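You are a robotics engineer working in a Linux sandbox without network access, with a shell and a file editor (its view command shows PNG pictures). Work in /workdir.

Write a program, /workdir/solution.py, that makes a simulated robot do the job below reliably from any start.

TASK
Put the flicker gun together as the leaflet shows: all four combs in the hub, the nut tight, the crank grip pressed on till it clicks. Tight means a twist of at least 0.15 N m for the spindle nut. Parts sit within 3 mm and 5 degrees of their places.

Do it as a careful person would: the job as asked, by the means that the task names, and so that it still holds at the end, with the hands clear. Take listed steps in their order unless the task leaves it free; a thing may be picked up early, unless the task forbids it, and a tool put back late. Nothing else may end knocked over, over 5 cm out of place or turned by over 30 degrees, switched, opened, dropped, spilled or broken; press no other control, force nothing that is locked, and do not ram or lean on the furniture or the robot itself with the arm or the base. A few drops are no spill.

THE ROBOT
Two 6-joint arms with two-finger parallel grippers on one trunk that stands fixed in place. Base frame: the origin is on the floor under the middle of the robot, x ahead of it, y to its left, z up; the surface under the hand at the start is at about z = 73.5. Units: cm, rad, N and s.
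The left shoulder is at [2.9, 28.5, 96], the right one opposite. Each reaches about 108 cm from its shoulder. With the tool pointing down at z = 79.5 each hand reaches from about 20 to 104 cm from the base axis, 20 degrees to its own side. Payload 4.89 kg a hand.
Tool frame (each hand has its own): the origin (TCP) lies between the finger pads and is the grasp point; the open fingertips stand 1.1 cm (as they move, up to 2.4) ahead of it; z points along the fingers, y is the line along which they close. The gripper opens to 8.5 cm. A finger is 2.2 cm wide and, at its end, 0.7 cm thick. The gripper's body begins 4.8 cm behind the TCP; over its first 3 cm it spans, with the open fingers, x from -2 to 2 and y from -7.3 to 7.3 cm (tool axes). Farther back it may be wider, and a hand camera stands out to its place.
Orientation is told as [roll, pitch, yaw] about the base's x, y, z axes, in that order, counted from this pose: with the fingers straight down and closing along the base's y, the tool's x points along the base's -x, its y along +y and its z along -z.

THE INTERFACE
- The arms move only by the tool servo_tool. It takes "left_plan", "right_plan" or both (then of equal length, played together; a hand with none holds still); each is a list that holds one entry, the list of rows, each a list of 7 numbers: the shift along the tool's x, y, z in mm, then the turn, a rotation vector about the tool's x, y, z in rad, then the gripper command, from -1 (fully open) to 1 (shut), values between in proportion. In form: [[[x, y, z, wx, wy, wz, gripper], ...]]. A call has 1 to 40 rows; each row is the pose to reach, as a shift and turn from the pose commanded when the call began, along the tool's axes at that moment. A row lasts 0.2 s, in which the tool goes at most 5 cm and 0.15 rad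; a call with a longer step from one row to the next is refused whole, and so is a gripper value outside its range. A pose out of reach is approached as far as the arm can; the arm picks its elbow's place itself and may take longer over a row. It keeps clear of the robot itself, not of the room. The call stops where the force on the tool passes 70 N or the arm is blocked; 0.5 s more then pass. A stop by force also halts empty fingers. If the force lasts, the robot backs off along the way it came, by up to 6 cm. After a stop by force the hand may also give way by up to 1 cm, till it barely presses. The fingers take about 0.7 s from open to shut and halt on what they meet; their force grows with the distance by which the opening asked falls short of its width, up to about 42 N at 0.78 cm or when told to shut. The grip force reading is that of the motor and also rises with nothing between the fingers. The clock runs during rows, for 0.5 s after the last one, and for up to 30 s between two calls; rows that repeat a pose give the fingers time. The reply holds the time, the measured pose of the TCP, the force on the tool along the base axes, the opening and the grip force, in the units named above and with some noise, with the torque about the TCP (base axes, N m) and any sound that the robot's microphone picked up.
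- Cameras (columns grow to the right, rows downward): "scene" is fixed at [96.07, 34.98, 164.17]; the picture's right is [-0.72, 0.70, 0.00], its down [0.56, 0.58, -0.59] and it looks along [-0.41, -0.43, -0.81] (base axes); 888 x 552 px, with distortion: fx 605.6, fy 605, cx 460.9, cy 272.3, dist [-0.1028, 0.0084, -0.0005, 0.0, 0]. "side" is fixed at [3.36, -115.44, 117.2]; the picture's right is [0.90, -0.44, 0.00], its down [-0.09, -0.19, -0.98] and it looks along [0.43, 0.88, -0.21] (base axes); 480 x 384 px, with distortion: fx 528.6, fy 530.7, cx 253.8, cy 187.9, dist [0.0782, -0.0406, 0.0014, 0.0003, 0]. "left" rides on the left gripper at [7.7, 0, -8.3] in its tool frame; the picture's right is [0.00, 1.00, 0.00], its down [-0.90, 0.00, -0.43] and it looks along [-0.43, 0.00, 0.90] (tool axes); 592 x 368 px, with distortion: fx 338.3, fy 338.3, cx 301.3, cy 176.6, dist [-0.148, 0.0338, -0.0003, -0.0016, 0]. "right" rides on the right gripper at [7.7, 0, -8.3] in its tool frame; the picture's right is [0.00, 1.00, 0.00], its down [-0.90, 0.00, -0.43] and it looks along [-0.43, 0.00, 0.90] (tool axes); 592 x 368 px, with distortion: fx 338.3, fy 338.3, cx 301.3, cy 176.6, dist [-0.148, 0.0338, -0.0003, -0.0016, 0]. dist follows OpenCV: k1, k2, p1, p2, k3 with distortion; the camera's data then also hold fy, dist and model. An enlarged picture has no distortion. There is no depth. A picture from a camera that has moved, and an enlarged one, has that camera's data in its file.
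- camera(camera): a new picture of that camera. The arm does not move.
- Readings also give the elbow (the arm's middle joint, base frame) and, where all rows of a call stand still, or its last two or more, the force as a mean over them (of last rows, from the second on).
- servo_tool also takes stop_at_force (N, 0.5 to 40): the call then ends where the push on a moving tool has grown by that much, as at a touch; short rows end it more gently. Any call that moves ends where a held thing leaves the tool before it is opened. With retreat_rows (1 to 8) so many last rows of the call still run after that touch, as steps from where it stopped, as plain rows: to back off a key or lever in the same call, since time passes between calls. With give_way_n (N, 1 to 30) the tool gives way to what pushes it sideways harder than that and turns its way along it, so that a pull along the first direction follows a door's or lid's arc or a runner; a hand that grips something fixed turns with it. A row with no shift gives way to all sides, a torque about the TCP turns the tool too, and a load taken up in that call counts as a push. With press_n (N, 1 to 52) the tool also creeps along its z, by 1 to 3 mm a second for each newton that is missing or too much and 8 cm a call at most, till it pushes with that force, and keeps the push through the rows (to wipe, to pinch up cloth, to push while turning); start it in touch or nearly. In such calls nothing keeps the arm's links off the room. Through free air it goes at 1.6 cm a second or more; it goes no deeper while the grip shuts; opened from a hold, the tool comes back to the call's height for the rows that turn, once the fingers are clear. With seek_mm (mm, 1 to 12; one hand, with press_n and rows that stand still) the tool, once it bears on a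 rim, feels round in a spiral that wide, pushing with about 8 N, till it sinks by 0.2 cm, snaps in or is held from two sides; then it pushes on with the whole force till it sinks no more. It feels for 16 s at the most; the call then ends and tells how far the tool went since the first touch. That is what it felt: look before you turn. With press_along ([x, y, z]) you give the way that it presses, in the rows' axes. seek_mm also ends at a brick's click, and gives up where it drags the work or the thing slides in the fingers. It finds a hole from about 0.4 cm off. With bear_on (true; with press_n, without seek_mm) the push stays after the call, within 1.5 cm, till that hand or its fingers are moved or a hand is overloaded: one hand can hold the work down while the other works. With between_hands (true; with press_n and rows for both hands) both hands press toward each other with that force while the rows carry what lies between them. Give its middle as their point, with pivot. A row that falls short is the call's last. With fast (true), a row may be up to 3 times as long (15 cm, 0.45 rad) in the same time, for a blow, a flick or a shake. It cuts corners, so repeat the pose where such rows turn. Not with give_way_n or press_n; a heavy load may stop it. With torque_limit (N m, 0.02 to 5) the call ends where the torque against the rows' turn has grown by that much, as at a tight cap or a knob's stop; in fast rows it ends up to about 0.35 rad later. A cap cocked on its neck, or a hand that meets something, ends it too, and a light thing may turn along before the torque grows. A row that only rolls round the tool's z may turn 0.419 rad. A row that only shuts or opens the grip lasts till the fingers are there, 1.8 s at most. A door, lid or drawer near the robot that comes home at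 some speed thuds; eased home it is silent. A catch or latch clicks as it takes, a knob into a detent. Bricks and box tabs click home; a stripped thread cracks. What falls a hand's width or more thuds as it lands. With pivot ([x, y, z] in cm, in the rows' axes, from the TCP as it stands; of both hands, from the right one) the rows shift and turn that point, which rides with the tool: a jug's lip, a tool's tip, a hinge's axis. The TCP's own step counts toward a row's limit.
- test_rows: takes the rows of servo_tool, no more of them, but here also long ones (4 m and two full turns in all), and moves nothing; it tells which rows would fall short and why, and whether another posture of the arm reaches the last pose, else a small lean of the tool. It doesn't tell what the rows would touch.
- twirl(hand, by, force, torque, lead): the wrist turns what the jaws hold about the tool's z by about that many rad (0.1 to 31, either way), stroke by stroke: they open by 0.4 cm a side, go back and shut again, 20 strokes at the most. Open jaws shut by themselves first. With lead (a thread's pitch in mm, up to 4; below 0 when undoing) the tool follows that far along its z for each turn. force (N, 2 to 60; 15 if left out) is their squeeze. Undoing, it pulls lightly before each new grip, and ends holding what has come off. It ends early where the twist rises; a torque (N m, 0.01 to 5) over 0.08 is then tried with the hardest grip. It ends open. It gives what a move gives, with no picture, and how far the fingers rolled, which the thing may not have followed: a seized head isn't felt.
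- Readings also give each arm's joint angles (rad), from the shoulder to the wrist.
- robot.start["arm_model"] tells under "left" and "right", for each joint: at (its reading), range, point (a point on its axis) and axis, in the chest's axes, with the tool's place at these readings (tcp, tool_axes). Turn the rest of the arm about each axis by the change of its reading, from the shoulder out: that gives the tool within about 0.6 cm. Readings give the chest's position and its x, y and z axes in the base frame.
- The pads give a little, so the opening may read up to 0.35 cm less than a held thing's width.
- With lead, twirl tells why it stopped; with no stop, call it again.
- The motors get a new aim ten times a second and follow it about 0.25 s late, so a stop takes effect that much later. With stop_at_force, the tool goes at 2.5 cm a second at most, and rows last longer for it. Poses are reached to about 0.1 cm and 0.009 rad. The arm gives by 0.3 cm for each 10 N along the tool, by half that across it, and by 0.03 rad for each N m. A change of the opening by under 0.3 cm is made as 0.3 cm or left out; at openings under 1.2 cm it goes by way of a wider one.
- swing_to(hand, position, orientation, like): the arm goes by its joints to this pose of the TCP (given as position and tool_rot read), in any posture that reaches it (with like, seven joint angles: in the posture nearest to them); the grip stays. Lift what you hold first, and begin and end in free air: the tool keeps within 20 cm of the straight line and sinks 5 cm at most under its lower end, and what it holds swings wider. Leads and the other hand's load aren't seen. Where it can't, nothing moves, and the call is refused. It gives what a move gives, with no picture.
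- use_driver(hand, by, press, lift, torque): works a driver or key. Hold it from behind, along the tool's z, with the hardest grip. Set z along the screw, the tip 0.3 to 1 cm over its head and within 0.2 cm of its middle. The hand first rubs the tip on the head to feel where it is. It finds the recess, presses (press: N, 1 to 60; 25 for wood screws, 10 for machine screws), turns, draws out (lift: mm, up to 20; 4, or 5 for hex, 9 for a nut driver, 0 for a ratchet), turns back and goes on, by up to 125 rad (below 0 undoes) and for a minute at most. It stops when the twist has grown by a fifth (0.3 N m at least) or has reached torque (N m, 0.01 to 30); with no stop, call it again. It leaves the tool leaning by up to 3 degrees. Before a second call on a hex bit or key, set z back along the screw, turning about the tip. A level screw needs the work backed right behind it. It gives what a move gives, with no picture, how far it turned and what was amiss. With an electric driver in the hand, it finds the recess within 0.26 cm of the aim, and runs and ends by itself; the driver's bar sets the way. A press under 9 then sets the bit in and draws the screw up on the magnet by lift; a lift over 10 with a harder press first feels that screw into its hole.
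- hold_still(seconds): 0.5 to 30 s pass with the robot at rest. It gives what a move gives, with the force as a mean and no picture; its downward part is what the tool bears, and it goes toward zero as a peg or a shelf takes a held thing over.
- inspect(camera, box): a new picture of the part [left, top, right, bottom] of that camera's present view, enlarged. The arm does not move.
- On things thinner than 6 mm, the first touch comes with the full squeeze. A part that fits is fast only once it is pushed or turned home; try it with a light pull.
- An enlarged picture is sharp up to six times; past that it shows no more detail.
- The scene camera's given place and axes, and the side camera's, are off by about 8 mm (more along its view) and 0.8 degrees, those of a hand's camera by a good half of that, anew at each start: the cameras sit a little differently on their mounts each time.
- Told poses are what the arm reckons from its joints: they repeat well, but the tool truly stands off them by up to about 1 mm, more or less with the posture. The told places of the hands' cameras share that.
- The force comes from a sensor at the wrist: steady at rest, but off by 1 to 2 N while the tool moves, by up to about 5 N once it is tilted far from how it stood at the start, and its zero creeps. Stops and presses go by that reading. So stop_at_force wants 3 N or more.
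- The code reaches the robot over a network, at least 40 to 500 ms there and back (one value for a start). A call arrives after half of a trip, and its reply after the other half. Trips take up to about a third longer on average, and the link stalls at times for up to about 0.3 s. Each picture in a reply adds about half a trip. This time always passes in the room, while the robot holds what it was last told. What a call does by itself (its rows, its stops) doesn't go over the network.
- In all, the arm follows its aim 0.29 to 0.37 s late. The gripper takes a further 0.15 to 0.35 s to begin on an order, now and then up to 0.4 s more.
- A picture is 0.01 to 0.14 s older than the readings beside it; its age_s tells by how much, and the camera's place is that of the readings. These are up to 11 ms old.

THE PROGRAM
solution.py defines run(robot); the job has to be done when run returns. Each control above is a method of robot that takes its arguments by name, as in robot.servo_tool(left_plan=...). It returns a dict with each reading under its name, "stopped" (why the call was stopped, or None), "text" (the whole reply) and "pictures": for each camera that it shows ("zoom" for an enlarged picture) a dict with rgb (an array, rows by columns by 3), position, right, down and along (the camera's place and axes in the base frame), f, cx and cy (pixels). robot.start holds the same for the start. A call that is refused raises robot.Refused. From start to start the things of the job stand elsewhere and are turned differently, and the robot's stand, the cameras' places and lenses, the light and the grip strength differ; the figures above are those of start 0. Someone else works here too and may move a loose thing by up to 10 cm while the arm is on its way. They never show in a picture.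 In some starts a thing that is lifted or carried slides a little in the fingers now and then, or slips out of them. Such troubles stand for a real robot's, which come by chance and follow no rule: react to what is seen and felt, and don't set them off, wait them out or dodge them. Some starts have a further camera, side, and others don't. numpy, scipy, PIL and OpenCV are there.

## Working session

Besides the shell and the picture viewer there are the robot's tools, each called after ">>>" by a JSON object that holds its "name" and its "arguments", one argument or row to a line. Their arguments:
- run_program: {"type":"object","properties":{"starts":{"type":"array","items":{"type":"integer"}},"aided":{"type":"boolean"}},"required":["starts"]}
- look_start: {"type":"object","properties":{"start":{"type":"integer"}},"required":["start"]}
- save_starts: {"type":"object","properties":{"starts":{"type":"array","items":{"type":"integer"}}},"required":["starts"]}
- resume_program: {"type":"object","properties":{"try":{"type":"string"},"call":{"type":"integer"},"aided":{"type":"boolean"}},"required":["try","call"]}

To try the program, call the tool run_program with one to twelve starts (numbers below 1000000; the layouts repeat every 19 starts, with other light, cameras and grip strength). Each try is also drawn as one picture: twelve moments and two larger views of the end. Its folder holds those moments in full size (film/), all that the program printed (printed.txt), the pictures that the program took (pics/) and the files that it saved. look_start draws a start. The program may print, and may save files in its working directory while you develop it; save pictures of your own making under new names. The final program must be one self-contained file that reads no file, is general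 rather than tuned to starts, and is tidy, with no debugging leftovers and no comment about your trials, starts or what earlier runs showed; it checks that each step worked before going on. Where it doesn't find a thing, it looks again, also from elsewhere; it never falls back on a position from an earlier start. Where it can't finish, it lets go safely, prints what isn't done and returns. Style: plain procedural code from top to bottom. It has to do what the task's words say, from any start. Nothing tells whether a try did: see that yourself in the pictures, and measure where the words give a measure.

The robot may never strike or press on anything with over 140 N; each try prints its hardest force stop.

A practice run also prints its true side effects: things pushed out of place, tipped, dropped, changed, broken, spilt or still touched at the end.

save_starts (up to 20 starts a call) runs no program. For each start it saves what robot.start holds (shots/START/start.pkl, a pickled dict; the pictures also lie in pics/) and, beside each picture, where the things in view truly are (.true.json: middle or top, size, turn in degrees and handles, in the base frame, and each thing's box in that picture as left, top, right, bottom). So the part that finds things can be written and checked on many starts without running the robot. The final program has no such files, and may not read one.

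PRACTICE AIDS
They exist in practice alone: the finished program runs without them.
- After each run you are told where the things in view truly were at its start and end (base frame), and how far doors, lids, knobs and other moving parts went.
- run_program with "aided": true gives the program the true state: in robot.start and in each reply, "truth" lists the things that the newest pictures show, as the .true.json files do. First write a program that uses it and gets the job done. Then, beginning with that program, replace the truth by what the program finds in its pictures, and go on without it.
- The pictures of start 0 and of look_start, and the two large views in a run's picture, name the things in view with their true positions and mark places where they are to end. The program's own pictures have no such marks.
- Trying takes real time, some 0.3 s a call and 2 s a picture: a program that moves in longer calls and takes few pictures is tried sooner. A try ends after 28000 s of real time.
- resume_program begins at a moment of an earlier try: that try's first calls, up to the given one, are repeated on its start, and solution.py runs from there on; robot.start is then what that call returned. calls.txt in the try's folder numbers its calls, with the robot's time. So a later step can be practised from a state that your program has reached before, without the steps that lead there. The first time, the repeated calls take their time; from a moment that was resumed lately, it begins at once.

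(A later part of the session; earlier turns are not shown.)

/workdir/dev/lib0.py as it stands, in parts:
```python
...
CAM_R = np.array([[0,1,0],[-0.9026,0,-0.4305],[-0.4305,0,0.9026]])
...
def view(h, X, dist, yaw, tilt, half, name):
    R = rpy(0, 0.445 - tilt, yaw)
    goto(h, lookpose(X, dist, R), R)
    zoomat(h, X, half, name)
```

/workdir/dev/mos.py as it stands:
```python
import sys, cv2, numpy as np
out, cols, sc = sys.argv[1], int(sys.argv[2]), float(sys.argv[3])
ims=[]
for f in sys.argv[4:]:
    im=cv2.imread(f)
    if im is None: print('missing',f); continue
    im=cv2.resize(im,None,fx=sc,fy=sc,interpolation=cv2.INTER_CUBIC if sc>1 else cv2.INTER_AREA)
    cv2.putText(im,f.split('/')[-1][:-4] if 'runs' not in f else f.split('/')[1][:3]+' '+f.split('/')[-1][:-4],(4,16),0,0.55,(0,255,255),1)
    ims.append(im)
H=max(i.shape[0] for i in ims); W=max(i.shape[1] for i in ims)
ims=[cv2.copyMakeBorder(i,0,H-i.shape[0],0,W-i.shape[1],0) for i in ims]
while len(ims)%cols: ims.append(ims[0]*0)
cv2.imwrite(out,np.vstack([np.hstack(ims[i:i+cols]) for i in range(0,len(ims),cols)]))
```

>>> {"name": "run_program", "arguments": {
  "starts": [17],
  "aided": true
}}

```text
start 17: the program ran to its end; ended at 131 s after 106 calls; force stops 0; side effects: none; picture: runs/005_start17/film.png
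truly, at the start (base frame, cm): slotted hub middle [54.2, -33.1, 78.6], turned 94.0 degrees; spring comb middle [67.0, -11.8, 78.5], turned -90.0 degrees; spring comb middle [67.0, -23.8, 78.5], turned -90.0 degrees; spring comb middle [74.5, -11.8, 78.5], turned -90.0 degrees; spring comb middle [74.5, -23.8, 78.5], turned -90.0 degrees; flick roller middle [56.0, -21.0, 78.6], turned -90.0 degrees; side cover middle [67.1, 35.0, 76.0], turned 159.0 degrees; crank middle [50.6, 49.2, 75.5], turned -104.0 degrees; spindle nut middle [45.5, 6.6, 74.6], turned -63.0 degrees; crank grip middle [58.8, -25.5, 75.8], turned -51.0 degrees; gun drum middle [63.9, 8.4, 81.1], turned -90.0 degrees; flicker gun work board middle [65.0, 11.0, 74.9], turned -90.0 degrees
truly, at the end (base frame, cm): slotted hub middle [54.2, -33.1, 78.6], turned 94.0 degrees; spring comb middle [67.0, -11.8, 78.5], turned -90.0 degrees; spring comb middle [67.0, -23.8, 78.5], turned -90.0 degrees; spring comb middle [74.5, -11.8, 78.5], turned -90.0 degrees; spring comb middle [74.5, -23.8, 78.5], turned -90.0 degrees; flick roller middle [56.0, -21.0, 78.6], turned -90.0 degrees; side cover middle [67.1, 35.0, 76.0], turned 159.0 degrees; crank middle [50.6, 49.2, 75.5], turned -104.0 degrees; spindle nut middle [45.5, 6.6, 74.6], turned -63.0 degrees; crank grip middle [58.8, -25.5, 75.8], turned -51.0 degrees; gun drum middle [63.9, 8.4, 81.1], turned -90.0 degrees; flicker gun work board middle [65.0, 11.0, 74.9], turned -90.0 degrees; leaflet middle [95.1, 5.2, 86.8], turned -90.0 degrees
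, -0.2] [0.0, 0.03, -0.02] 8.51 93.8 None
   +0.5 [-0.07 -0.03 -0.03] [ 0.    -0.004  0.005] [0.3, 0.0, -0.1] [0.01, 0.07, -0.01] 8.51 95.0 None
arr [-0.08 -0.01 -0.04] [0.002 0.002 0.001] [0.4, 0.3, 0.4] [-0.05, 0.1, 0.03] 8.51 97.9 None
   +0.5 [-0.06 -0.02 -0.02] [ 0.002  0.002 -0.001] [0.2, 0.3, 0.7] [-0.06, 0.08, 0.02] 8.51 99.0 None
arr [-0.05  0.01 -0.01] [ 0.003 -0.001 -0.001] [-0.4, -0.4, 0.3] [0.07, -0.04, 0.05] 8.51 103.3 None
   +0.5 [-0.05  0.02 -0.02] [ 0.003 -0.001  0.001] [-0.3, -0.8, 0.5] [0.12, -0.03, 0.07] 8.51 104.5 None
small [ 0.    0.01 -0.02] [ 0.    -0.002  0.002] [0.1, -0.3, 0.3] [0.06, 0.04, -0.01] 8.51 107.4 None
[0.05, 0, 0] [-0.04  0.02 -0.02] [ 0.    -0.004  0.002] [-0.1, -0.2, 0.2] [0.03, 0.01, -0.01] 8.51 108.4 None
[0.05, 0, 0] [-0.1   0.02 -0.02] [ 0.    -0.004  0.002] [0.0, -0.1, 0.6] [0.03, 0.03, -0.03] 8.51 109.4 None
[0, 0.05, 0] [-0.09 -0.03 -0.02] [ 0.    -0.004  0.002] [0.3, -0.2, 0.3] [0.05, 0.07, -0.01] 8.51 110.5 None
[0, -0.05, 0] [-0.09  0.02 -0.02] [ 0.    -0.004  0.002] [-0.1, -0.1, 0.3] [0.04, 0.03, -0.01] 8.51 111.5 None
[-0.1, 0, 0] [ 0.01  0.02 -0.02] [ 0.    -0.004  0.002] [0.0, -0.2, 0.4] [0.04, 0.05, -0.01] 8.51 112.5 None
[0, 0, 0.1] [-0.01  0.05 -0.04] [ 0.    -0.004  0.002] [0.2, -0.3, -0.2] [0.04, 0.04, -0.02] 8.51 113.5 None
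[0, 0, -2] [-0.07 -0.01  0.01] [ 0.    -0.002  0.002] [0.1, -0.2, 0.9] [0.03, 0.04, 0.04] 8.51 114.5 None
0.005 [-0.05 -0.02  0.01] [ 0.    -0.001 -0.003] [0.3, -0.3, 0.4] [0.07, 0.09, 0.04] 8.51 115.5 None
0.01 [-0.05 -0.03  0.01] [ 0.002 -0.001  0.002] [0.4, -0.5, 0.9] [0.07, 0.11, 0.03] 8.51 116.5 None
0 [-0.06 -0.01  0.02] [ 0.    -0.002  0.003] [0.0, -0.4, 0.2] [0.07, 0.02, 0.02] 8.51 117.5 None
[0, 0, 592, 368] 289.0 299.7 180.2 (373, 592, 3) 0.85 times; it has an f, cx and cy of its own
[-50, -50, 642, 418] -50 is not a number from 0 to 592
[250, 300, 350, 400] 400 is not a number from 0 to 368
[280, 170, 300, 190] 4473.3 445.2 141.5 (373, 592, 3) 13.22 times; it has an f, cx and cy of its own
w [-0.04  0.02 -0.1 ] [ 0.    -0.002  0.003] [-0.2, -0.2, 1.0] [0.04, 0.0, 0.02] 8.51 120.3 None
w [-0.04  0.02 -0.09] [ 0.    -0.002  0.003] [0.0, -0.4, 1.0] [0.06, 0.03, 0.01] 5.04 122.9 None
w [-0.04  0.02 -0.09] [ 0.    -0.002  0.003] [-0.3, -0.3, 0.9] [0.04, 0.0, 0.02] 3.04 125.5 None
w [-0.04  0.02 -0.09] [ 0.    -0.002  0.003] [0.0, -0.2, 1.1] [0.03, 0.03, 0.03] 1.52 128.0 None
w [-0.04  0.02 -0.09] [ 0.    -0.002  0.003] [0.1, -0.2, 1.0] [0.03, 0.05, 0.02] 0.0 130.8 None
```

```bash
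cd /workdir/runs/005_start17; head -34 printed.txt | cut -c1-110; python3 ../../dev/mos.py ../../tmp/m.png 3 1 box0.png fing85.png fing50.png fing30.png fing15.png fing0.png right1a.png right3a.png right6a.png; cat > ../../tmp/c.py <<'E'
import pickle, numpy as np, sys
sys.path.insert(0,'/workdir/dev')
from lib0 import *
for s in range(19):
    d=pickle.load(open(f'/workdir/shots/{s}/start.pkl','rb'))
    o=[]
    for h in('left','right'):
        p=d['pictures'][h]
        A=np.array([p['right'],p['down'],p['along']])
        R=A.T@CAM_R
        o.append(np.round(R.T@(p['position']-d[h+'_position']),2))
    print(s,*o)
E
python3 ../../tmp/c.py
```

```text
arr [0.02 0.04 0.07] [0.    0.003 0.   ] [1.0, -0.1, 0.9] [0.03, 0.11, 0.01] 8.51 4.6 None
   +0.5 [0.01 0.03 0.07] [0.    0.003 0.   ] [0.5, -0.1, 0.7] [0.02, 0.06, 0.02] 8.51 5.7 None
arr [-0.01 -0.01 -0.04] [-0.003  0.004 -0.005] [0.6, 0.5, 0.4] [-0.07, 0.09, -0.01] 8.51 10.1 None
   +0.5 [-0.01 -0.02 -0.04] [-0.003  0.004 -0.005] [0.4, 0.6, -0.3] [-0.1, 0.06, -0.01] 8.51 11.2 None
arr [ 0.03 -0.   -0.  ] [-0.002  0.002 -0.003] [0.3, -0.2, -0.3] [0.04, 0.02, 0.02] 8.51 16.9 None
   +0.5 [ 0.03 -0.01  0.01] [-0.002  0.002 -0.001] [0.1, -0.1, -0.3] [0.03, -0.01, 0.01] 8.51 18.1 None
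arr [ 0.    0.   -0.02] [-0.002  0.    -0.003] [0.0, -0.3, 0.1] [0.02, -0.01, -0.01] 8.51 21.1 None
   +0.5 [-0.01 -0.01 -0.  ] [-0.     0.001 -0.002] [0.2, -0.6, 0.0] [0.05, 0.0, 0.0] 8.51 22.3 None
arr [-0.    0.02  0.08] [-0.    -0.005 -0.002] [0.4, -0.2, 0.0] [0.01, 0.04, 0.01] 8.51 28.8 None
   +0.5 [-0.    0.01  0.06] [ 0.002 -0.003 -0.002] [0.4, -0.4, 0.0] [0.05, 0.03, 0.02] 8.51 29.9 None
arr [-0.08 -0.01 -0.  ] [ 0.002 -0.001 -0.003] [-0.1, 0.6, -0.1] [-0.1, -0.01, -0.01] 8.51 31.8 None
   +0.5 [-0.09  0.   -0.01] [ 0.002  0.001 -0.003] [-0.2, 0.7, 0.0] [-0.12, -0.02, -0.01] 8.51 33.0 None
arr [ 0.02 -0.03 -0.01] [ 0.001  0.002 -0.001] [0.2, -0.3, 0.0] [0.04, 0.0, 0.01] 8.51 35.8 None
   +0.5 [ 0.03 -0.   -0.02] [ 0.001  0.002 -0.003] [0.3, 0.6, -0.3] [-0.07, 0.01, 0.0] 8.51 37.0 None
arr [ 0.02 -0.04  0.01] [-0.001 -0.004 -0.003] [0.3, -0.6, 0.2] [0.08, 0.05, -0.01] 8.51 41.2 None
   +0.5 [ 0.02 -0.04  0.  ] [ 0.001 -0.004 -0.001] [0.4, -0.4, -0.1] [0.05, 0.06, -0.01] 8.51 42.4 None
small [0.   0.03 0.05] [-0.002  0.    -0.002] [0.2, -0.6, -0.5] [0.08, 0.03, -0.01] 8.51 45.3 None
[0.05, 0, 0] [-0.05  0.04  0.03] [-0.003  0.    -0.004] [0.0, -0.2, -0.4] [0.02, 0.0, -0.01] 8.51 46.3 None
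[0.05, 0, 0] [-0.03 -0.05 -0.01] [-0.003  0.    -0.004] [0.3, 0.0, -0.4] [0.0, 0.03, -0.01] 8.51 47.3 None
[0, 0.05, 0] [ 0.05 -0.04 -0.01] [-0.003  0.    -0.004] [-0.1, 0.0, -0.1] [-0.01, -0.03, -0.01] 8.51 48.3 None
[0, -0.05, 0] [ 0.04  0.01 -0.01] [-0.003  0.    -0.004] [0.3, 0.1, -0.1] [-0.02, 0.03, -0.01] 8.51 49.3 None
[-0.1, 0, 0] [-0.02  0.03  0.01] [-0.003  0.    -0.004] [0.0, -0.1, 0.2] [0.03, 0.01, 0.02] 8.51 50.3 None
[0, 0, 0.1] [-0.01  0.02  0.01] [-0.003  0.    -0.004] [-0.2, -0.3, -0.1] [0.05, -0.01, -0.01] 8.51 51.3 None
[0, 0, -2] [-0.01  0.03  0.04] [-0.003  0.002 -0.004] [0.4, 0.0, 1.0] [0.0, 0.07, 0.02] 8.51 52.3 None
0.005 [-0.01  0.02  0.05] [-0.001  0.002  0.   ] [0.5, -0.6, 0.9] [0.08, 0.08, -0.01] 8.51 53.3 None
0.01 [0.   0.02 0.05] [-0.     0.002 -0.005] [0.7, -0.1, 1.4] [0.03, 0.11, 0.0] 8.51 54.3 None
0 [-0.02  0.02  0.04] [-0.004  0.    -0.004] [0.9, 0.5, 0.4] [-0.07, 0.12, 0.0] 8.51 55.3 None
arr [-0.08  0.04  0.01] [-0.001 -0.002  0.002] [0.5, -0.1, 0.9] [0.04, 0.07, -0.01] 8.51 61.3 None
   +0.5 [-0.07  0.   -0.  ] [ 0.002 -0.002  0.002] [0.7, -0.6, 1.3] [0.1, 0.08, -0.03] 8.51 62.5 None
arr [-0.04  0.02 -0.08] [-0.005  0.004  0.   ] [0.4, -0.2, 0.4] [0.07, 0.06, 0.01] 8.51 66.0 None
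   +0.5 [-0.04  0.    0.01] [-0.005  0.002 -0.001] [0.4, 0.2, 0.7] [0.05, 0.07, 0.0] 8.51 67.1 None
arr [-0.04  0.03  0.04] [ 0.001  0.    -0.003] [0.5, 0.1, 0.1] [-0.04, 0.11, 0.03] 8.51 72.8 None
   +0.5 [-0.04  0.03  0.03] [ 0.001  0.    -0.001] [0.2, 0.3, 0.1] [-0.05, 0.08, 0.0] 8.51 73.9 None
arr [-0.02 -0.01 -0.  ] [0.001 0.002 0.   ] [-0.3, -0.3, 0.1] [0.06, -0.03, 0.04] 8.51 83.2 None
0 [ 7.76  0.07 -8.31] [ 7.72  0.   -8.31]
1 [ 7.72 -0.08 -8.3 ] [ 7.69 -0.02 -8.3 ]
2 [ 7.74 -0.03 -8.31] [ 7.66 -0.   -8.3 ]
3 [ 7.68 -0.09 -8.28] [ 7.68 -0.02 -8.28]
4 [ 7.56 -0.01 -8.29] [ 7.66  0.01 -8.28]
5 [ 7.65  0.06 -8.31] [ 7.71  0.04 -8.29]
6 [ 7.55 -0.07 -8.1 ] [ 7.67 -0.01 -8.28]
7 [ 7.6  -0.02 -8.29] [ 7.66  0.02 -8.3 ]
8 [ 7.74  0.04 -8.31] [ 7.68 -0.02 -8.29]
9 [ 7.74  0.   -8.34] [ 7.7  -0.   -8.29]
10 [ 7.65  0.06 -8.31] [ 7.68  0.01 -8.29]
11 [ 7.64 -0.02 -8.29] [ 7.67  0.02 -8.29]
12 [ 7.73 -0.09 -8.28] [ 7.13 -0.   -7.09]
13 [ 7.69 -0.07 -8.33] [ 7.66 -0.02 -8.31]
14 [ 7.76  0.07 -8.29] [ 7.72  0.01 -8.28]
15 [ 7.7   0.1  -8.32] [ 7.72  0.02 -8.3 ]
16 [ 7.67  0.07 -8.3 ] [ 7.72 -0.03 -8.28]
17 [ 7.93  0.05 -8.2 ] [ 7.73 -0.01 -8.29]
18 [ 7.66  0.05 -8.32] [ 7.68  0.05 -8.3 ]
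```

View /workdir/tmp/m.png

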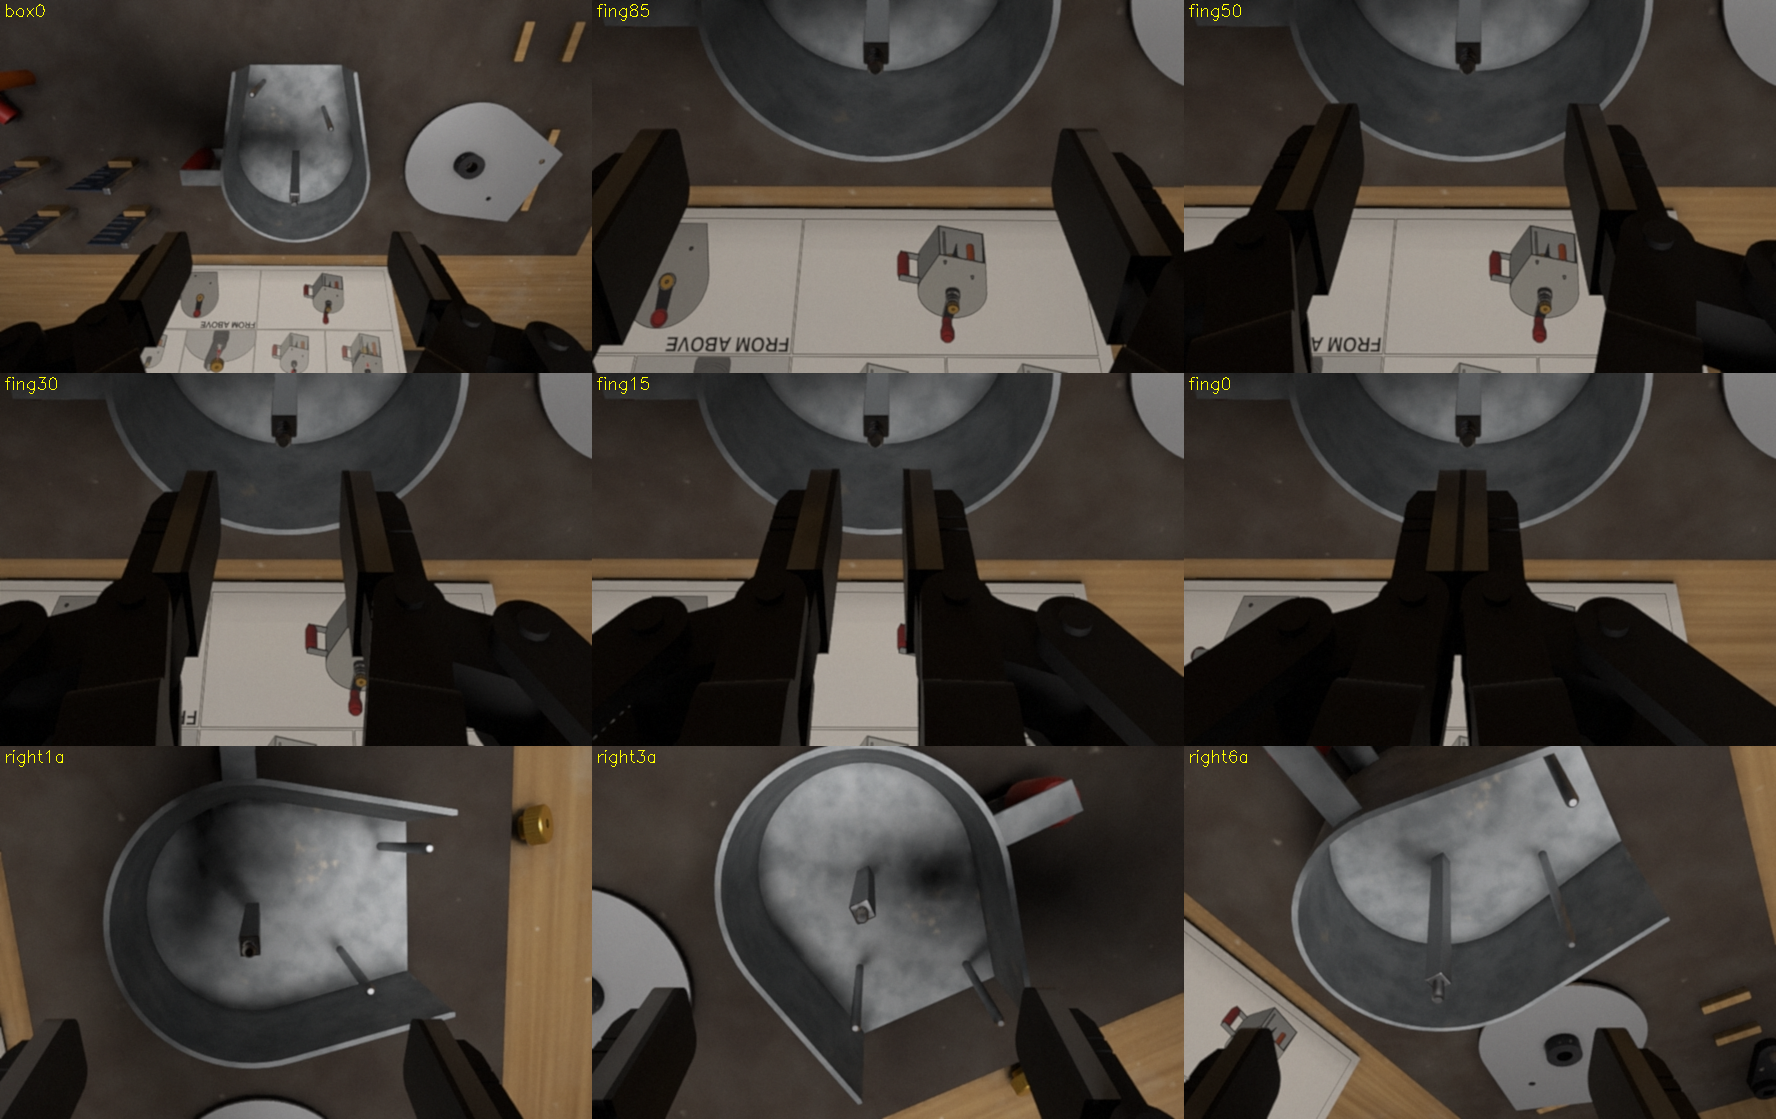

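```bash
cd /workdir; cat > dev/vis0.py <<'E'
import numpy as np, cv2, json
from scipy.spatial import ConvexHull
from scipy.spatial.transform import Rotation as Rot

def unit(v): return v / (np.linalg.norm(v, axis=-1, keepdims=True) + 1e-12)
def circle(r, x=0.0, y=0.0, n=40):
    a = np.arange(n) * 2 * np.pi / n
    return np.c_[x + r*np.cos(a), y + r*np.sin(a)]
def rect(x0, x1, y0, y1): return np.array([[x0,y0],[x1,y0],[x1,y1],[x0,y1]], float)
def square(s, x=0.0, y=0.0): return rect(x-s/2, x+s/2, y-s/2, y+s/2)
def lift(o, z): return np.c_[o, np.full(len(o), z)]

def edges(a, b, n1, n2, gap=0.25):
    length = np.linalg.norm(b-a, axis=1)
    count = np.maximum(1, np.round(length/gap + 0.137)).astype(int)
    i = np.repeat(np.arange(len(a)), count)
    s = np.concatenate([(np.arange(c)+0.5)/c for c in count])[:, None]
    n1, n2 = np.broadcast_to(n1, a.shape), np.broadcast_to(n2, a.shape)
    return np.hstack([a[i] + s*(b-a)[i], unit(b-a)[i], n1[i], n2[i], (length/count)[i, None]])
def solid(*rings, gap=0.25):
    rows = []; down, up = np.array([0,0,-1.]), np.array([0,0,1.])
    nxt = [np.roll(r, -1, 0) for r in rings]
    faces = [unit(np.cross(nxt[k]-rings[k], rings[k+1]-rings[k])) for k in range(len(rings)-1)]
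    for k, ring in enumerate(rings):
        rows.append(edges(ring, nxt[k], faces[k-1] if k else down, faces[k] if k < len(faces) else up, gap))
    for k, f in enumerate(faces):
        rows.append(edges(rings[k], rings[k+1], np.roll(f, 1, 0), f, gap))
    planes = np.unique(np.round(ConvexHull(np.vstack(rings)).equations, 4), axis=0)
    return dict(edges=np.vstack(rows), hulls=[planes])
def prism(o, z0, z1, gap=0.25): return solid(lift(o, z0), lift(o, z1), gap=gap)
def lathe(profile, x=0.0, y=0.0, n=40, gap=0.25): return solid(*[lift(circle(r, x, y, n), z) for r, z in profile], gap=gap)
def mark(o, z, side=1, closed=True, gap=0.25):
    a = lift(o, z); b = np.roll(a, -1, 0)
    if not closed: a, b = a[:-1], b[:-1]
    n = np.array([0,0,float(side)])
    e = edges(a, b, n, n, gap); e[:, 9:12] *= 0.5
    return dict(edges=e, hulls=[])
def join(*parts): return dict(edges=np.vstack([p['edges'] for p in parts]), hulls=sum([p['hulls'] for p in parts], []))

def hidden(P, eye, hulls):
    out = np.zeros(len(P), bool)
    for planes in hulls:
        d0 = P @ planes[:, :3].T + planes[:, 3] + 0.03
        d1 = eye @ planes[:, :3].T + planes[:, 3] + 0.03
        t = d0 / (d0 - d1 + 1e-12)
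        enter = np.where(d0 > d1, t, -1e9).max(1); leave = np.where(d0 <= d1, t, 1e9).min(1)
        out |= np.maximum(enter, 0) < np.minimum(leave, 1)
    return out
def visible(model, R, p, view):
    e = model['edges']; eye = R.T @ (view['eye'] - p)
    v = eye - e[:, :3]
    f1, f2 = (v*e[:, 6:9]).sum(1) > 0, (v*e[:, 9:12]).sum(1) > 0
    idx = np.flatnonzero((f1 ^ f2) | (f1 & f2 & ((e[:, 6:9]*e[:, 9:12]).sum(1) < 0.75)))
    return idx[~hidden(e[idx, :3], eye, model['hulls'])]
def project(view, X):
    c = (X - view['eye']) @ view['axes'].T
    return c[..., :2] / c[..., 2:] * view['f'] + view['centre']
def backproject(view, uv, z):
    d = np.r_[(np.array(uv) - view['centre'])/view['f'], 1] @ view['axes']
    return view['eye'] + d*(z - view['eye'][2])/d[2]
def load(name):
    j = json.load(open(name+'.json')); rgb = cv2.imread(name+'.png')[:, :, ::-1]
    A = Rot.from_matrix(np.array([j['right'], j['down'], j['along']])).as_matrix()
    im = cv2.GaussianBlur(np.sqrt(rgb.astype(np.float32) + 8), (0,0), 1.0)
    return dict(name=name, rgb=rgb, eye0=np.array(j['position']), axes0=A, eye=np.array(j['position']), axes=A, f=j['f'], centre=np.array([j['cx'], j['cy']]),
                gx=cv2.Sobel(im, cv2.CV_32F, 1, 0, scale=1/8), gy=cv2.Sobel(im, cv2.CV_32F, 0, 1, scale=1/8))
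def setcam(v, c):
    v['eye'] = v['eye0'] + v['axes0'].T @ c[3:]; v['axes'] = Rot.from_rotvec(c[:3]).as_matrix().T @ v['axes0']
def match(model, R, p, view, reach):
    idx = visible(model, R, p, view); e = model['edges'][idx]
    X = e[:, :3] @ R.T + p
    uv = project(view, X); t = unit(project(view, X + 0.01*e[:, 3:6] @ R.T) - uv); n = t[:, ::-1]*[1, -1]
    H, W = view['rgb'].shape[:2]
    ok = (uv[:, 0] > 4) & (uv[:, 0] < W-5) & (uv[:, 1] > 4) & (uv[:, 1] < H-5)
    idx, uv, n, t = idx[ok], uv[ok], n[ok], t[ok]
    if not len(idx): return idx, uv, n, np.zeros(0)
    s = np.arange(-reach-1, reach+2.0)
    q = (uv[:, None] + s[None, :, None]*n[:, None]).astype(np.float32)
    gx = cv2.remap(view['gx'], q[..., 0], q[..., 1], cv2.INTER_LINEAR); gy = cv2.remap(view['gy'], q[..., 0], q[..., 1], cv2.INTER_LINEAR)
    gn = np.linalg.norm(gx*n[:, None, :1] + gy*n[:, None, 1:], axis=2); gt = np.linalg.norm(gx*t[:, None, :1] + gy*t[:, None, 1:], axis=2)
    a, b, c = gn[:, :-2], gn[:, 1:-1], gn[:, 2:]
    good = (b >= a) & (b > c) * (gt[:, 1:-1] < 0.5*b)
    strength = b*b/(b*b + 0.12**2)
    k = (good*strength*b**0.25*np.exp(-(s[1:-1]/reach)**2)).argmax(1); i = np.arange(len(k))
    off = s[1:-1][k] + 0.5*(a-c)[i, k]/np.minimum((a-2*b+c)[i, k], -1e-9)*good[i, k]
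    return idx, uv + off[:, None]*n, n, (good*strength)[i, k]
def draw(model, R, p, view, sc=1):
    im = cv2.resize(np.ascontiguousarray(view['rgb'][:, :, ::-1]), None, fx=sc, fy=sc, interpolation=cv2.INTER_CUBIC)
    for u, v in project(view, model['edges'][visible(model, R, p, view), :3] @ R.T + p):
        if abs(u) < 3000 and abs(v) < 3000: cv2.circle(im, (int(((u+.5)*sc-.5)*16), int(((v+.5)*sc-.5)*16)), 12, (0,255,0), -1, cv2.LINE_AA, 4)
    return im
def bundle(build, prm, free, views, R, p, cams, dof, reaches=(12,8,5,3,2,2), verbose=True):
    """shape parameters, object pose and camera corrections together"""
    from scipy.optimize import least_squares
    names = list(cams) if 'cam' in dof else []
    for reach in reaches:
        m = build(prm); ms = []
        for v in views:
            setcam(v, cams[v['cam']]); ms.append(match(m, R, p, v, reach))
        def unpack(x):
            q = dict(prm); q.update({k: prm[k]+x[i] for i, k in enumerate(free)}); x = x[len(free):]
            tw = x[:6]*np.array([float(c in dof.replace('cam','')) for c in 'RPYxyz'])
            cc = dict(cams); cc.update({k: cams[k]+x[6+6*i:12+6*i] for i, k in enumerate(names)})
            return q, Rot.from_rotvec(tw[:3]).as_matrix() @ R, p+tw[3:], cc
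        cache = {}
        def res(x):
            q, R2, p2, cc = unpack(x); key = tuple(x[:len(free)])
            if key not in cache: cache[key] = build(q)['edges']
            e = cache[key]
            if len(e) != len(m['edges']): e = m['edges']
            out = []
            for v, (idx, uv, n, w) in zip(views, ms):
                setcam(v, cc[v['cam']]); out.append(((project(v, e[idx, :3] @ R2.T + p2) - uv)*n).sum(1)*w)
            return np.concatenate(out)
        x = np.zeros(len(free)+6+6*len(names)); r0 = res(x)
        J = np.stack([(res(x+1e-5*d)-r0)/1e-5 for d in np.eye(len(x))], 1)
        for it in range(10):
            w = 1/(1+((r0+J@x)/max(0.7, reach/4))**2)
            x = -np.linalg.solve(J.T@(J*w[:, None]) + 1e-2*np.eye(len(x)), J.T@(w*r0))
        prm, R, p, cams = unpack(x)
    for v in views: setcam(v, cams[v['cam']])
    if verbose:
        m = build(prm); o = []
        for v in views:
            idx, uv, n, w = match(m, R, p, v, 3); d = ((project(v, m['edges'][idx, :3] @ R.T + p) - uv)*n).sum(1)
            o.append('%.2f/%.2f' % (np.median(abs(d[w > .3])), (w > .3).mean()))
        print(' '.join(o)); print({k: round(float(x), 3) for k, x in prm.items()}); print('p', p.round(3), 'rpy', Rot.from_matrix(R).as_euler('xyz', degrees=True).round(2))
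        for k in names: print(k, np.degrees(cams[k][:3]).round(3), cams[k][3:].round(3))
    return prm, R, p, cams
def sheet(name, ims, cols):
    while len(ims) % cols: ims.append(ims[0]*0)
    cv2.imwrite(name, np.vstack([np.hstack(ims[i:i+cols]) for i in range(0, len(ims), cols)]))
E
cat > tmp/drum.py <<'E'
import sys; sys.path.insert(0,'/workdir/dev')
from vis0 import *
import pickle
def outline(r, hw, L, n=40):
    # round end toward +x, tangents down to the mouth at x=-L
    d = np.hypot(L, hw); a = np.arctan2(hw, -L) - np.arccos(r/d)
    t = np.linspace(-a, a, n)
    return np.vstack([[-L, -hw], np.c_[r*np.cos(t), r*np.sin(t)], [-L, hw]])
def build(q):
    return join(mark(outline(q['ro'],q['ho'],q['L']), q['zw'], closed=False, gap=0.5), mark(outline(q['ri'],q['hi'],q['L']), q['zw'], closed=False, gap=0.5),
        mark(np.array([[-q['L'],-q['hi']],[-q['L'],q['hi']]]), q['zf'], closed=False, gap=0.4),
        mark(np.array([[q['hx'],-q['ro']-.2],[q['hx'],q['hy']],[-q['hx'],q['hy']],[-q['hx'],-q['ro']-.2]]), q['hz'], closed=False),
        prism(square(q['s']), q['zf'], q['zs']), lathe([(q['rt'],q['zs']),(q['rt'],q['zt']-.1),(q['rt2'],q['zt'])],n=20),
        lathe([(q['ra'],q['zf']+4),(q['ra'],q['za']-q['ca']),(q['ra2'],q['za'])],q['ax'],q['ay'],n=20),
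        lathe([(q['rb'],q['zf']+4),(q['rb'],q['zb']-q['ca']),(q['rb2'],q['zb'])],q['bx'],q['by'],n=20))
if __name__=='__main__':
    v=load('runs/004_start17/drum_top')
    for uv,z in (((289,206),87.9),((216,29),84.3),((354,87),84.3),((187,2),83.4),((391,2),83.4),((68,189),83),((68,220),83),((216,48),74.7),((364,48),74.7)):
        print(uv,(backproject(v,uv,z)-[65.5,11,74.4]).round(2))
    prm=dict(ro=7.8,ri=7.5,ho=5.6,hi=5.3,L=11,zw=9.0,zf=0.3,hx=0.9,hy=-12.6,hz=8.4,s=0.9,zs=12.4,rt=0.3,rt2=0.2,zt=13.5,ra=0.27,ra2=0.17,za=9.9,ca=0.2,ax=-6.2,ay=3.5,rb=0.27,rb2=0.17,zb=9.9,bx=-9.3,by=-3.8)
    views=[]
    for h in('left','right'):
        for k in range(8):
            v=load(f'runs/005_start17/{h}{k}a'); v['cam']=h; views.append(v)
    R,p=np.eye(3),np.array([65.5,11,74.4]); cams=dict(left=np.zeros(6),right=np.zeros(6))
    prm,R,p,cams=bundle(build,prm,[],views,R,p,cams,'Yxyzcam',(20,14,10,6))
    free=[k for k in prm if k not in('ca','zt')]
    prm,R,p,cams=bundle(build,prm,['ro','ri','ho','hi','zw','hx','hy','hz','ax','ay','bx','by','za','zb','zs'],views,R,p,cams,'Yxyzcam',(10,6,4,3))
    pickle.dump((prm,R,p,cams),open('tmp/drum.pkl','wb'))
    m=build(prm); sheet('tmp/m.png',[draw(m,R,p,v) for v in views[0:8:2]+views[9::3]],3)
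E
time python3 tmp/drum.py
```

```text
(289, 206) [-0.91 -0.26 13.5 ]
(216, 29) [-10.15  -4.14   9.9 ]
(354, 87) [-7.05  3.14  9.9 ]
(187, 2) [-11.93  -5.87   9.  ]
(391, 2) [-11.88   5.29   9.  ]
(68, 189) [ -1.71 -12.61   8.6 ]
(68, 220) [ 1.000e-02 -1.261e+01  8.600e+00]
(216, 48) [-11.91  -5.72   0.3 ]
(364, 48) [-11.87   5.02   0.3 ]
0.81/0.92 0.80/0.92 0.75/0.87 1.19/0.90 0.76/0.82 0.95/0.91 0.76/0.87 0.74/0.87 0.68/0.87 0.53/0.88 0.77/0.88 0.75/0.90 0.63/0.78 0.73/0.83 0.71/0.82 0.62/0.81
{'ro': 7.8, 'ri': 7.5, 'ho': 5.6, 'hi': 5.3, 'L': 11.0, 'zw': 9.0, 'zf': 0.3, 'hx': 0.9, 'hy': -12.6, 'hz': 8.4, 's': 0.9, 'zs': 12.4, 'rt': 0.3, 'rt2': 0.2, 'zt': 13.5, 'ra': 0.27, 'ra2': 0.17, 'za': 9.9, 'ca': 0.2, 'ax': -6.2, 'ay': 3.5, 'rb': 0.27, 'rb2': 0.17, 'zb': 9.9, 'bx': -9.3, 'by': -3.8}
p [65.49  10.94  74.327] rpy [0.   0.   0.05]
left [-0.18   0.256 -0.115] [0.163 0.721 0.314]
right [0.015 0.137 0.054] [ 0.404  0.07  -0.411]
0.35/0.92 0.73/0.91 0.38/0.89 1.09/0.90 0.41/0.93 0.38/0.97 0.40/0.92 0.35/0.92 0.28/0.94 0.49/0.91 0.52/0.90 0.70/0.92 0.28/0.93 0.35/0.93 0.29/0.91 0.55/0.86
{'ro': 7.907, 'ri': 7.574, 'ho': 5.597, 'hi': 5.258, 'L': 11.0, 'zw': 8.906, 'zf': 0.3, 'hx': 0.912, 'hy': -12.507, 'hz': 7.976, 's': 0.9, 'zs': 12.272, 'rt': 0.3, 'rt2': 0.2, 'zt': 13.5, 'ra': 0.27, 'ra2': 0.17, 'za': 10.006, 'ca': 0.2, 'ax': -6.088, 'ay': 3.39, 'rb': 0.27, 'rb2': 0.17, 'zb': 10.025, 'bx': -9.168, 'by': -3.791}
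p [65.452 10.95  74.399] rpy [ 0.    0.   -0.05]
left [-0.215  0.229  0.048] [0.169 0.725 0.233]
right [-0.181  0.088  0.197] [ 0.434 -0.023 -0.534]
real	0m2.202s
user	0m2.875s
sys	0m0.250s
```

View /workdir/tmp/m.png

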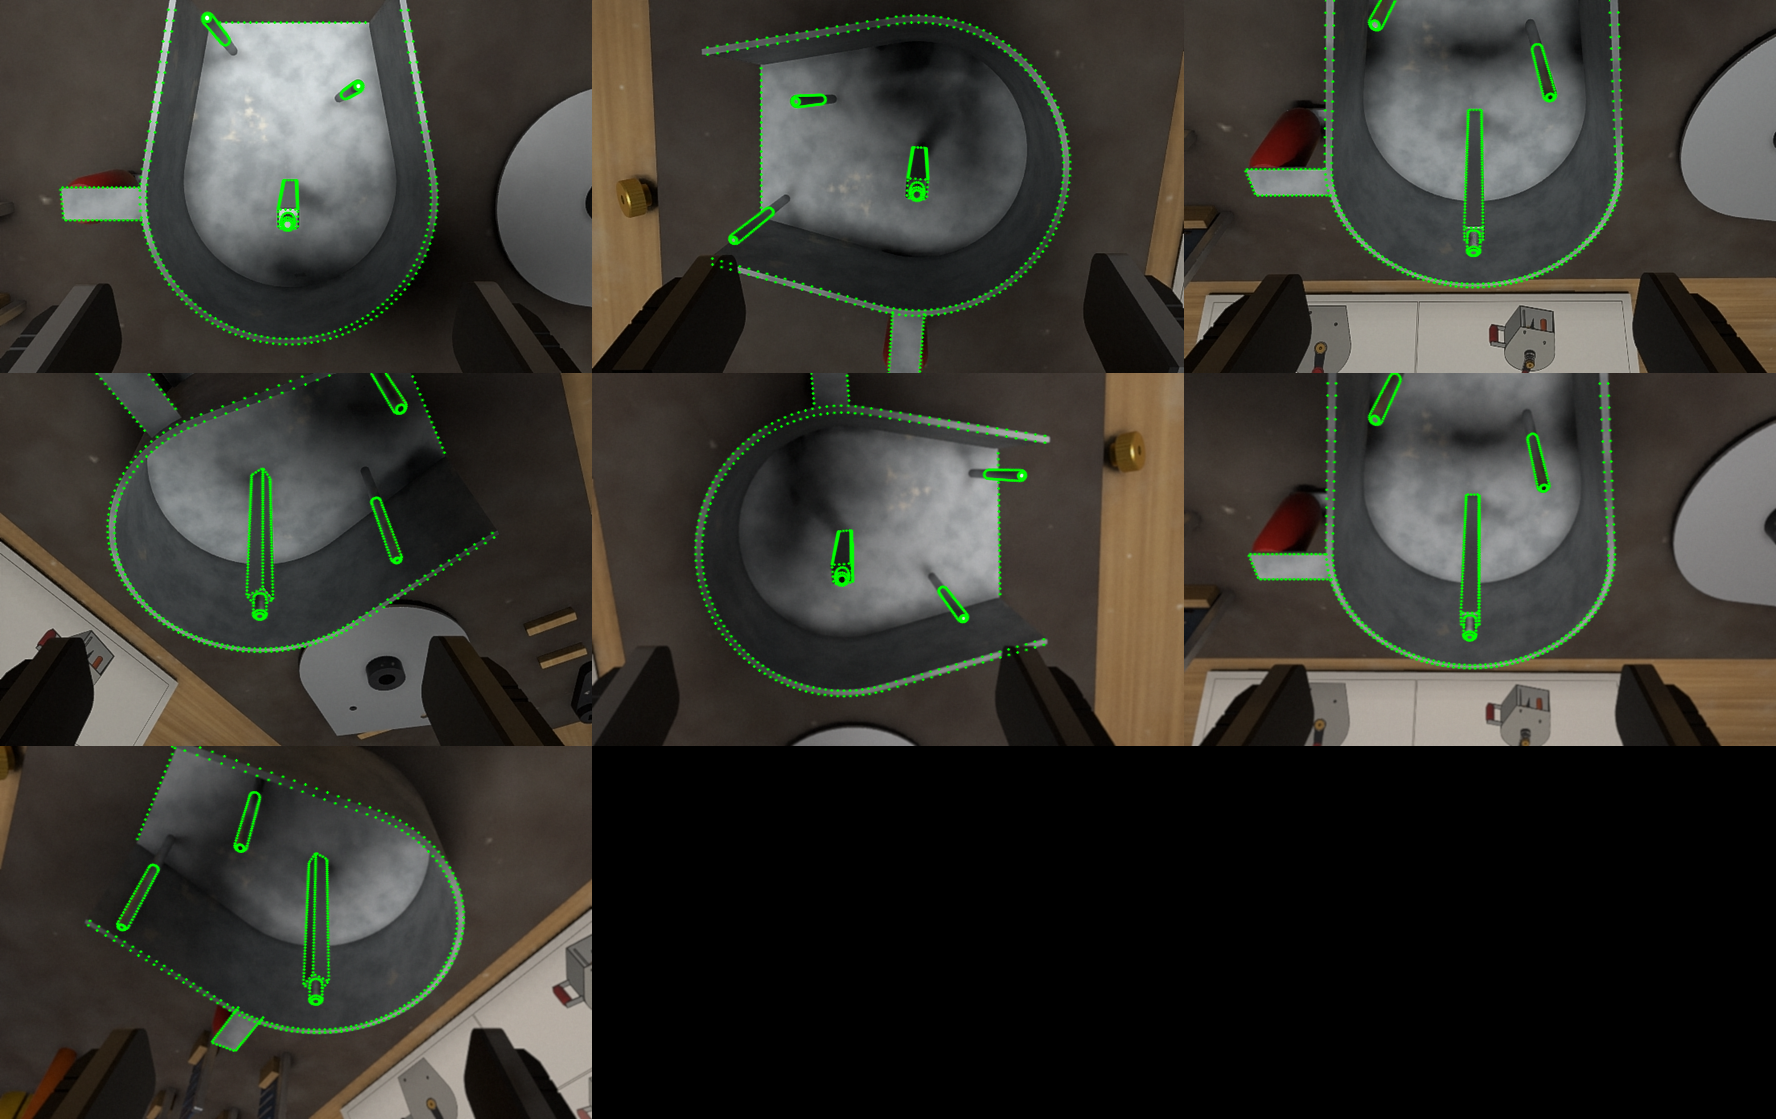

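```bash
cd /workdir; cat > tmp/drum2.py <<'E'
import sys; sys.path.insert(0,'/workdir/dev'); sys.path.insert(0,'/workdir/tmp')
from vis0 import *
from drum import *
prm,R,p,cams0=pickle.load(open('tmp/drum.pkl','rb'))
views=[];cams={}
for h in('left','right'):
    for k in range(8):
        for ab in 'ab':
            v=load(f'runs/005_start17/{h}{k}{ab}'); v['cam']=h+str(k); views.append(v); cams[v['cam']]=cams0[h].copy()
prm,R,p,cams=bundle(build,prm,[],views,R,p,cams,'cam',(8,6,4,3),verbose=False)
free=[k for k in prm if k not in('zw','L','ro','ca')]
prm,R,p,cams=bundle(build,prm,free,views,R,p,cams,'cam',(6,4,3,3,2,2))
for v in views[::2]:
    h=v['cam'][:-1]; X=p+[0,0,9]
    c=(X-v['eye'])@v['axes'].T; w=dict(v); setcam(w,cams0[h]); X2=w['eye']+c@w['axes']
    print(v['cam'],(X2-X).round(3))
m=build(prm); sheet('tmp/m.png',[draw(m,R,p,v) for v in views[1::4]+views[11:12]],3)
pickle.dump((prm,R,p,cams),open('tmp/drum2.pkl','wb'))
E
time python3 tmp/drum2.py
```

```text
0.15/0.92 0.47/0.98 0.16/0.90 0.43/0.94 0.12/0.89 0.42/0.91 0.17/0.93 0.46/0.93 0.17/0.95 0.37/0.92 0.12/0.97 0.65/0.98 0.26/0.92 0.44/0.95 0.19/0.92 0.54/0.90 0.33/0.93 0.74/0.99 0.23/0.90 0.58/0.91 0.24/0.90 0.59/0.96 0.26/0.90 0.67/0.81 0.19/0.94 0.35/0.92 0.14/0.95 0.59/0.98 0.30/0.90 0.43/0.92 0.30/0.86 0.47/0.84
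{'ro': 7.907, 'ri': 7.583, 'ho': 5.605, 'hi': 5.263, 'L': 11.0, 'zw': 8.906, 'zf': 0.283, 'hx': 0.915, 'hy': -12.527, 'hz': 7.925, 's': 0.967, 'zs': 12.311, 'rt': 0.296, 'rt2': 0.203, 'zt': 13.522, 'ra': 0.297, 'ra2': 0.146, 'za': 9.992, 'ca': 0.2, 'ax': -6.09, 'ay': 3.399, 'rb': 0.298, 'rb2': 0.155, 'zb': 9.998, 'bx': -9.189, 'by': -3.799}
p [65.452 10.95  74.399] rpy [ 0.    0.   -0.05]
left0 [-0.216  0.311  0.289] [0.109 0.747 0.23 ]
left1 [-0.192  0.194  0.214] [0.161 0.681 0.206]
left2 [-0.055  0.326  0.213] [0.147 0.802 0.225]
left3 [-0.006  0.171  0.21 ] [0.272 0.792 0.209]
left4 [-0.066  0.313  0.37 ] [0.094 0.816 0.215]
left5 [-0.173  0.295  0.287] [0.096 0.759 0.241]
left6 [-0.081  0.224  0.243] [0.129 0.772 0.177]
left7 [0.01  0.315 0.289] [0.118 0.821 0.279]
right0 [-0.381  0.036  0.142] [ 0.461 -0.135 -0.565]
right1 [-0.343  0.007  0.023] [ 0.485 -0.069 -0.557]
right2 [-0.241  0.108 -0.02 ] [ 0.376 -0.086 -0.549]
right3 [-0.269  0.043  0.006] [ 0.422 -0.015 -0.53 ]
right4 [-0.185  0.121  0.173] [ 0.425 -0.053 -0.568]
right5 [-0.33   0.167  0.125] [ 0.395 -0.144 -0.549]
right6 [-0.266  0.026  0.11 ] [ 0.486 -0.055 -0.555]
right7 [-0.114  0.15   0.032] [ 0.374 -0.051 -0.547]
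left0 [-0.021  0.023 -0.007]
left1 [-0.017  0.06  -0.017]
left2 [-0.022  0.005 -0.011]
left3 [-0.059  0.061 -0.021]
left4 [-0.007  0.034 -0.032]
left5 [-0.01   0.031  0.004]
left6 [-0.008  0.06  -0.038]
left7 [-0.006  0.028  0.032]
right0 [ 0.03  -0.004 -0.026]
right1 [ 0.013 -0.022 -0.028]
right2 [ 0.053 -0.034 -0.008]
right3 [ 0.029 -0.05  -0.005]
right4 [ 0.043 -0.005 -0.007]
right5 [ 0.032 -0.008  0.001]
right6 [ 0.026 -0.005 -0.02 ]
right7 [ 0.056 -0.025  0.027]
real	0m4.913s
user	0m6.433s
sys	0m0.288s
```

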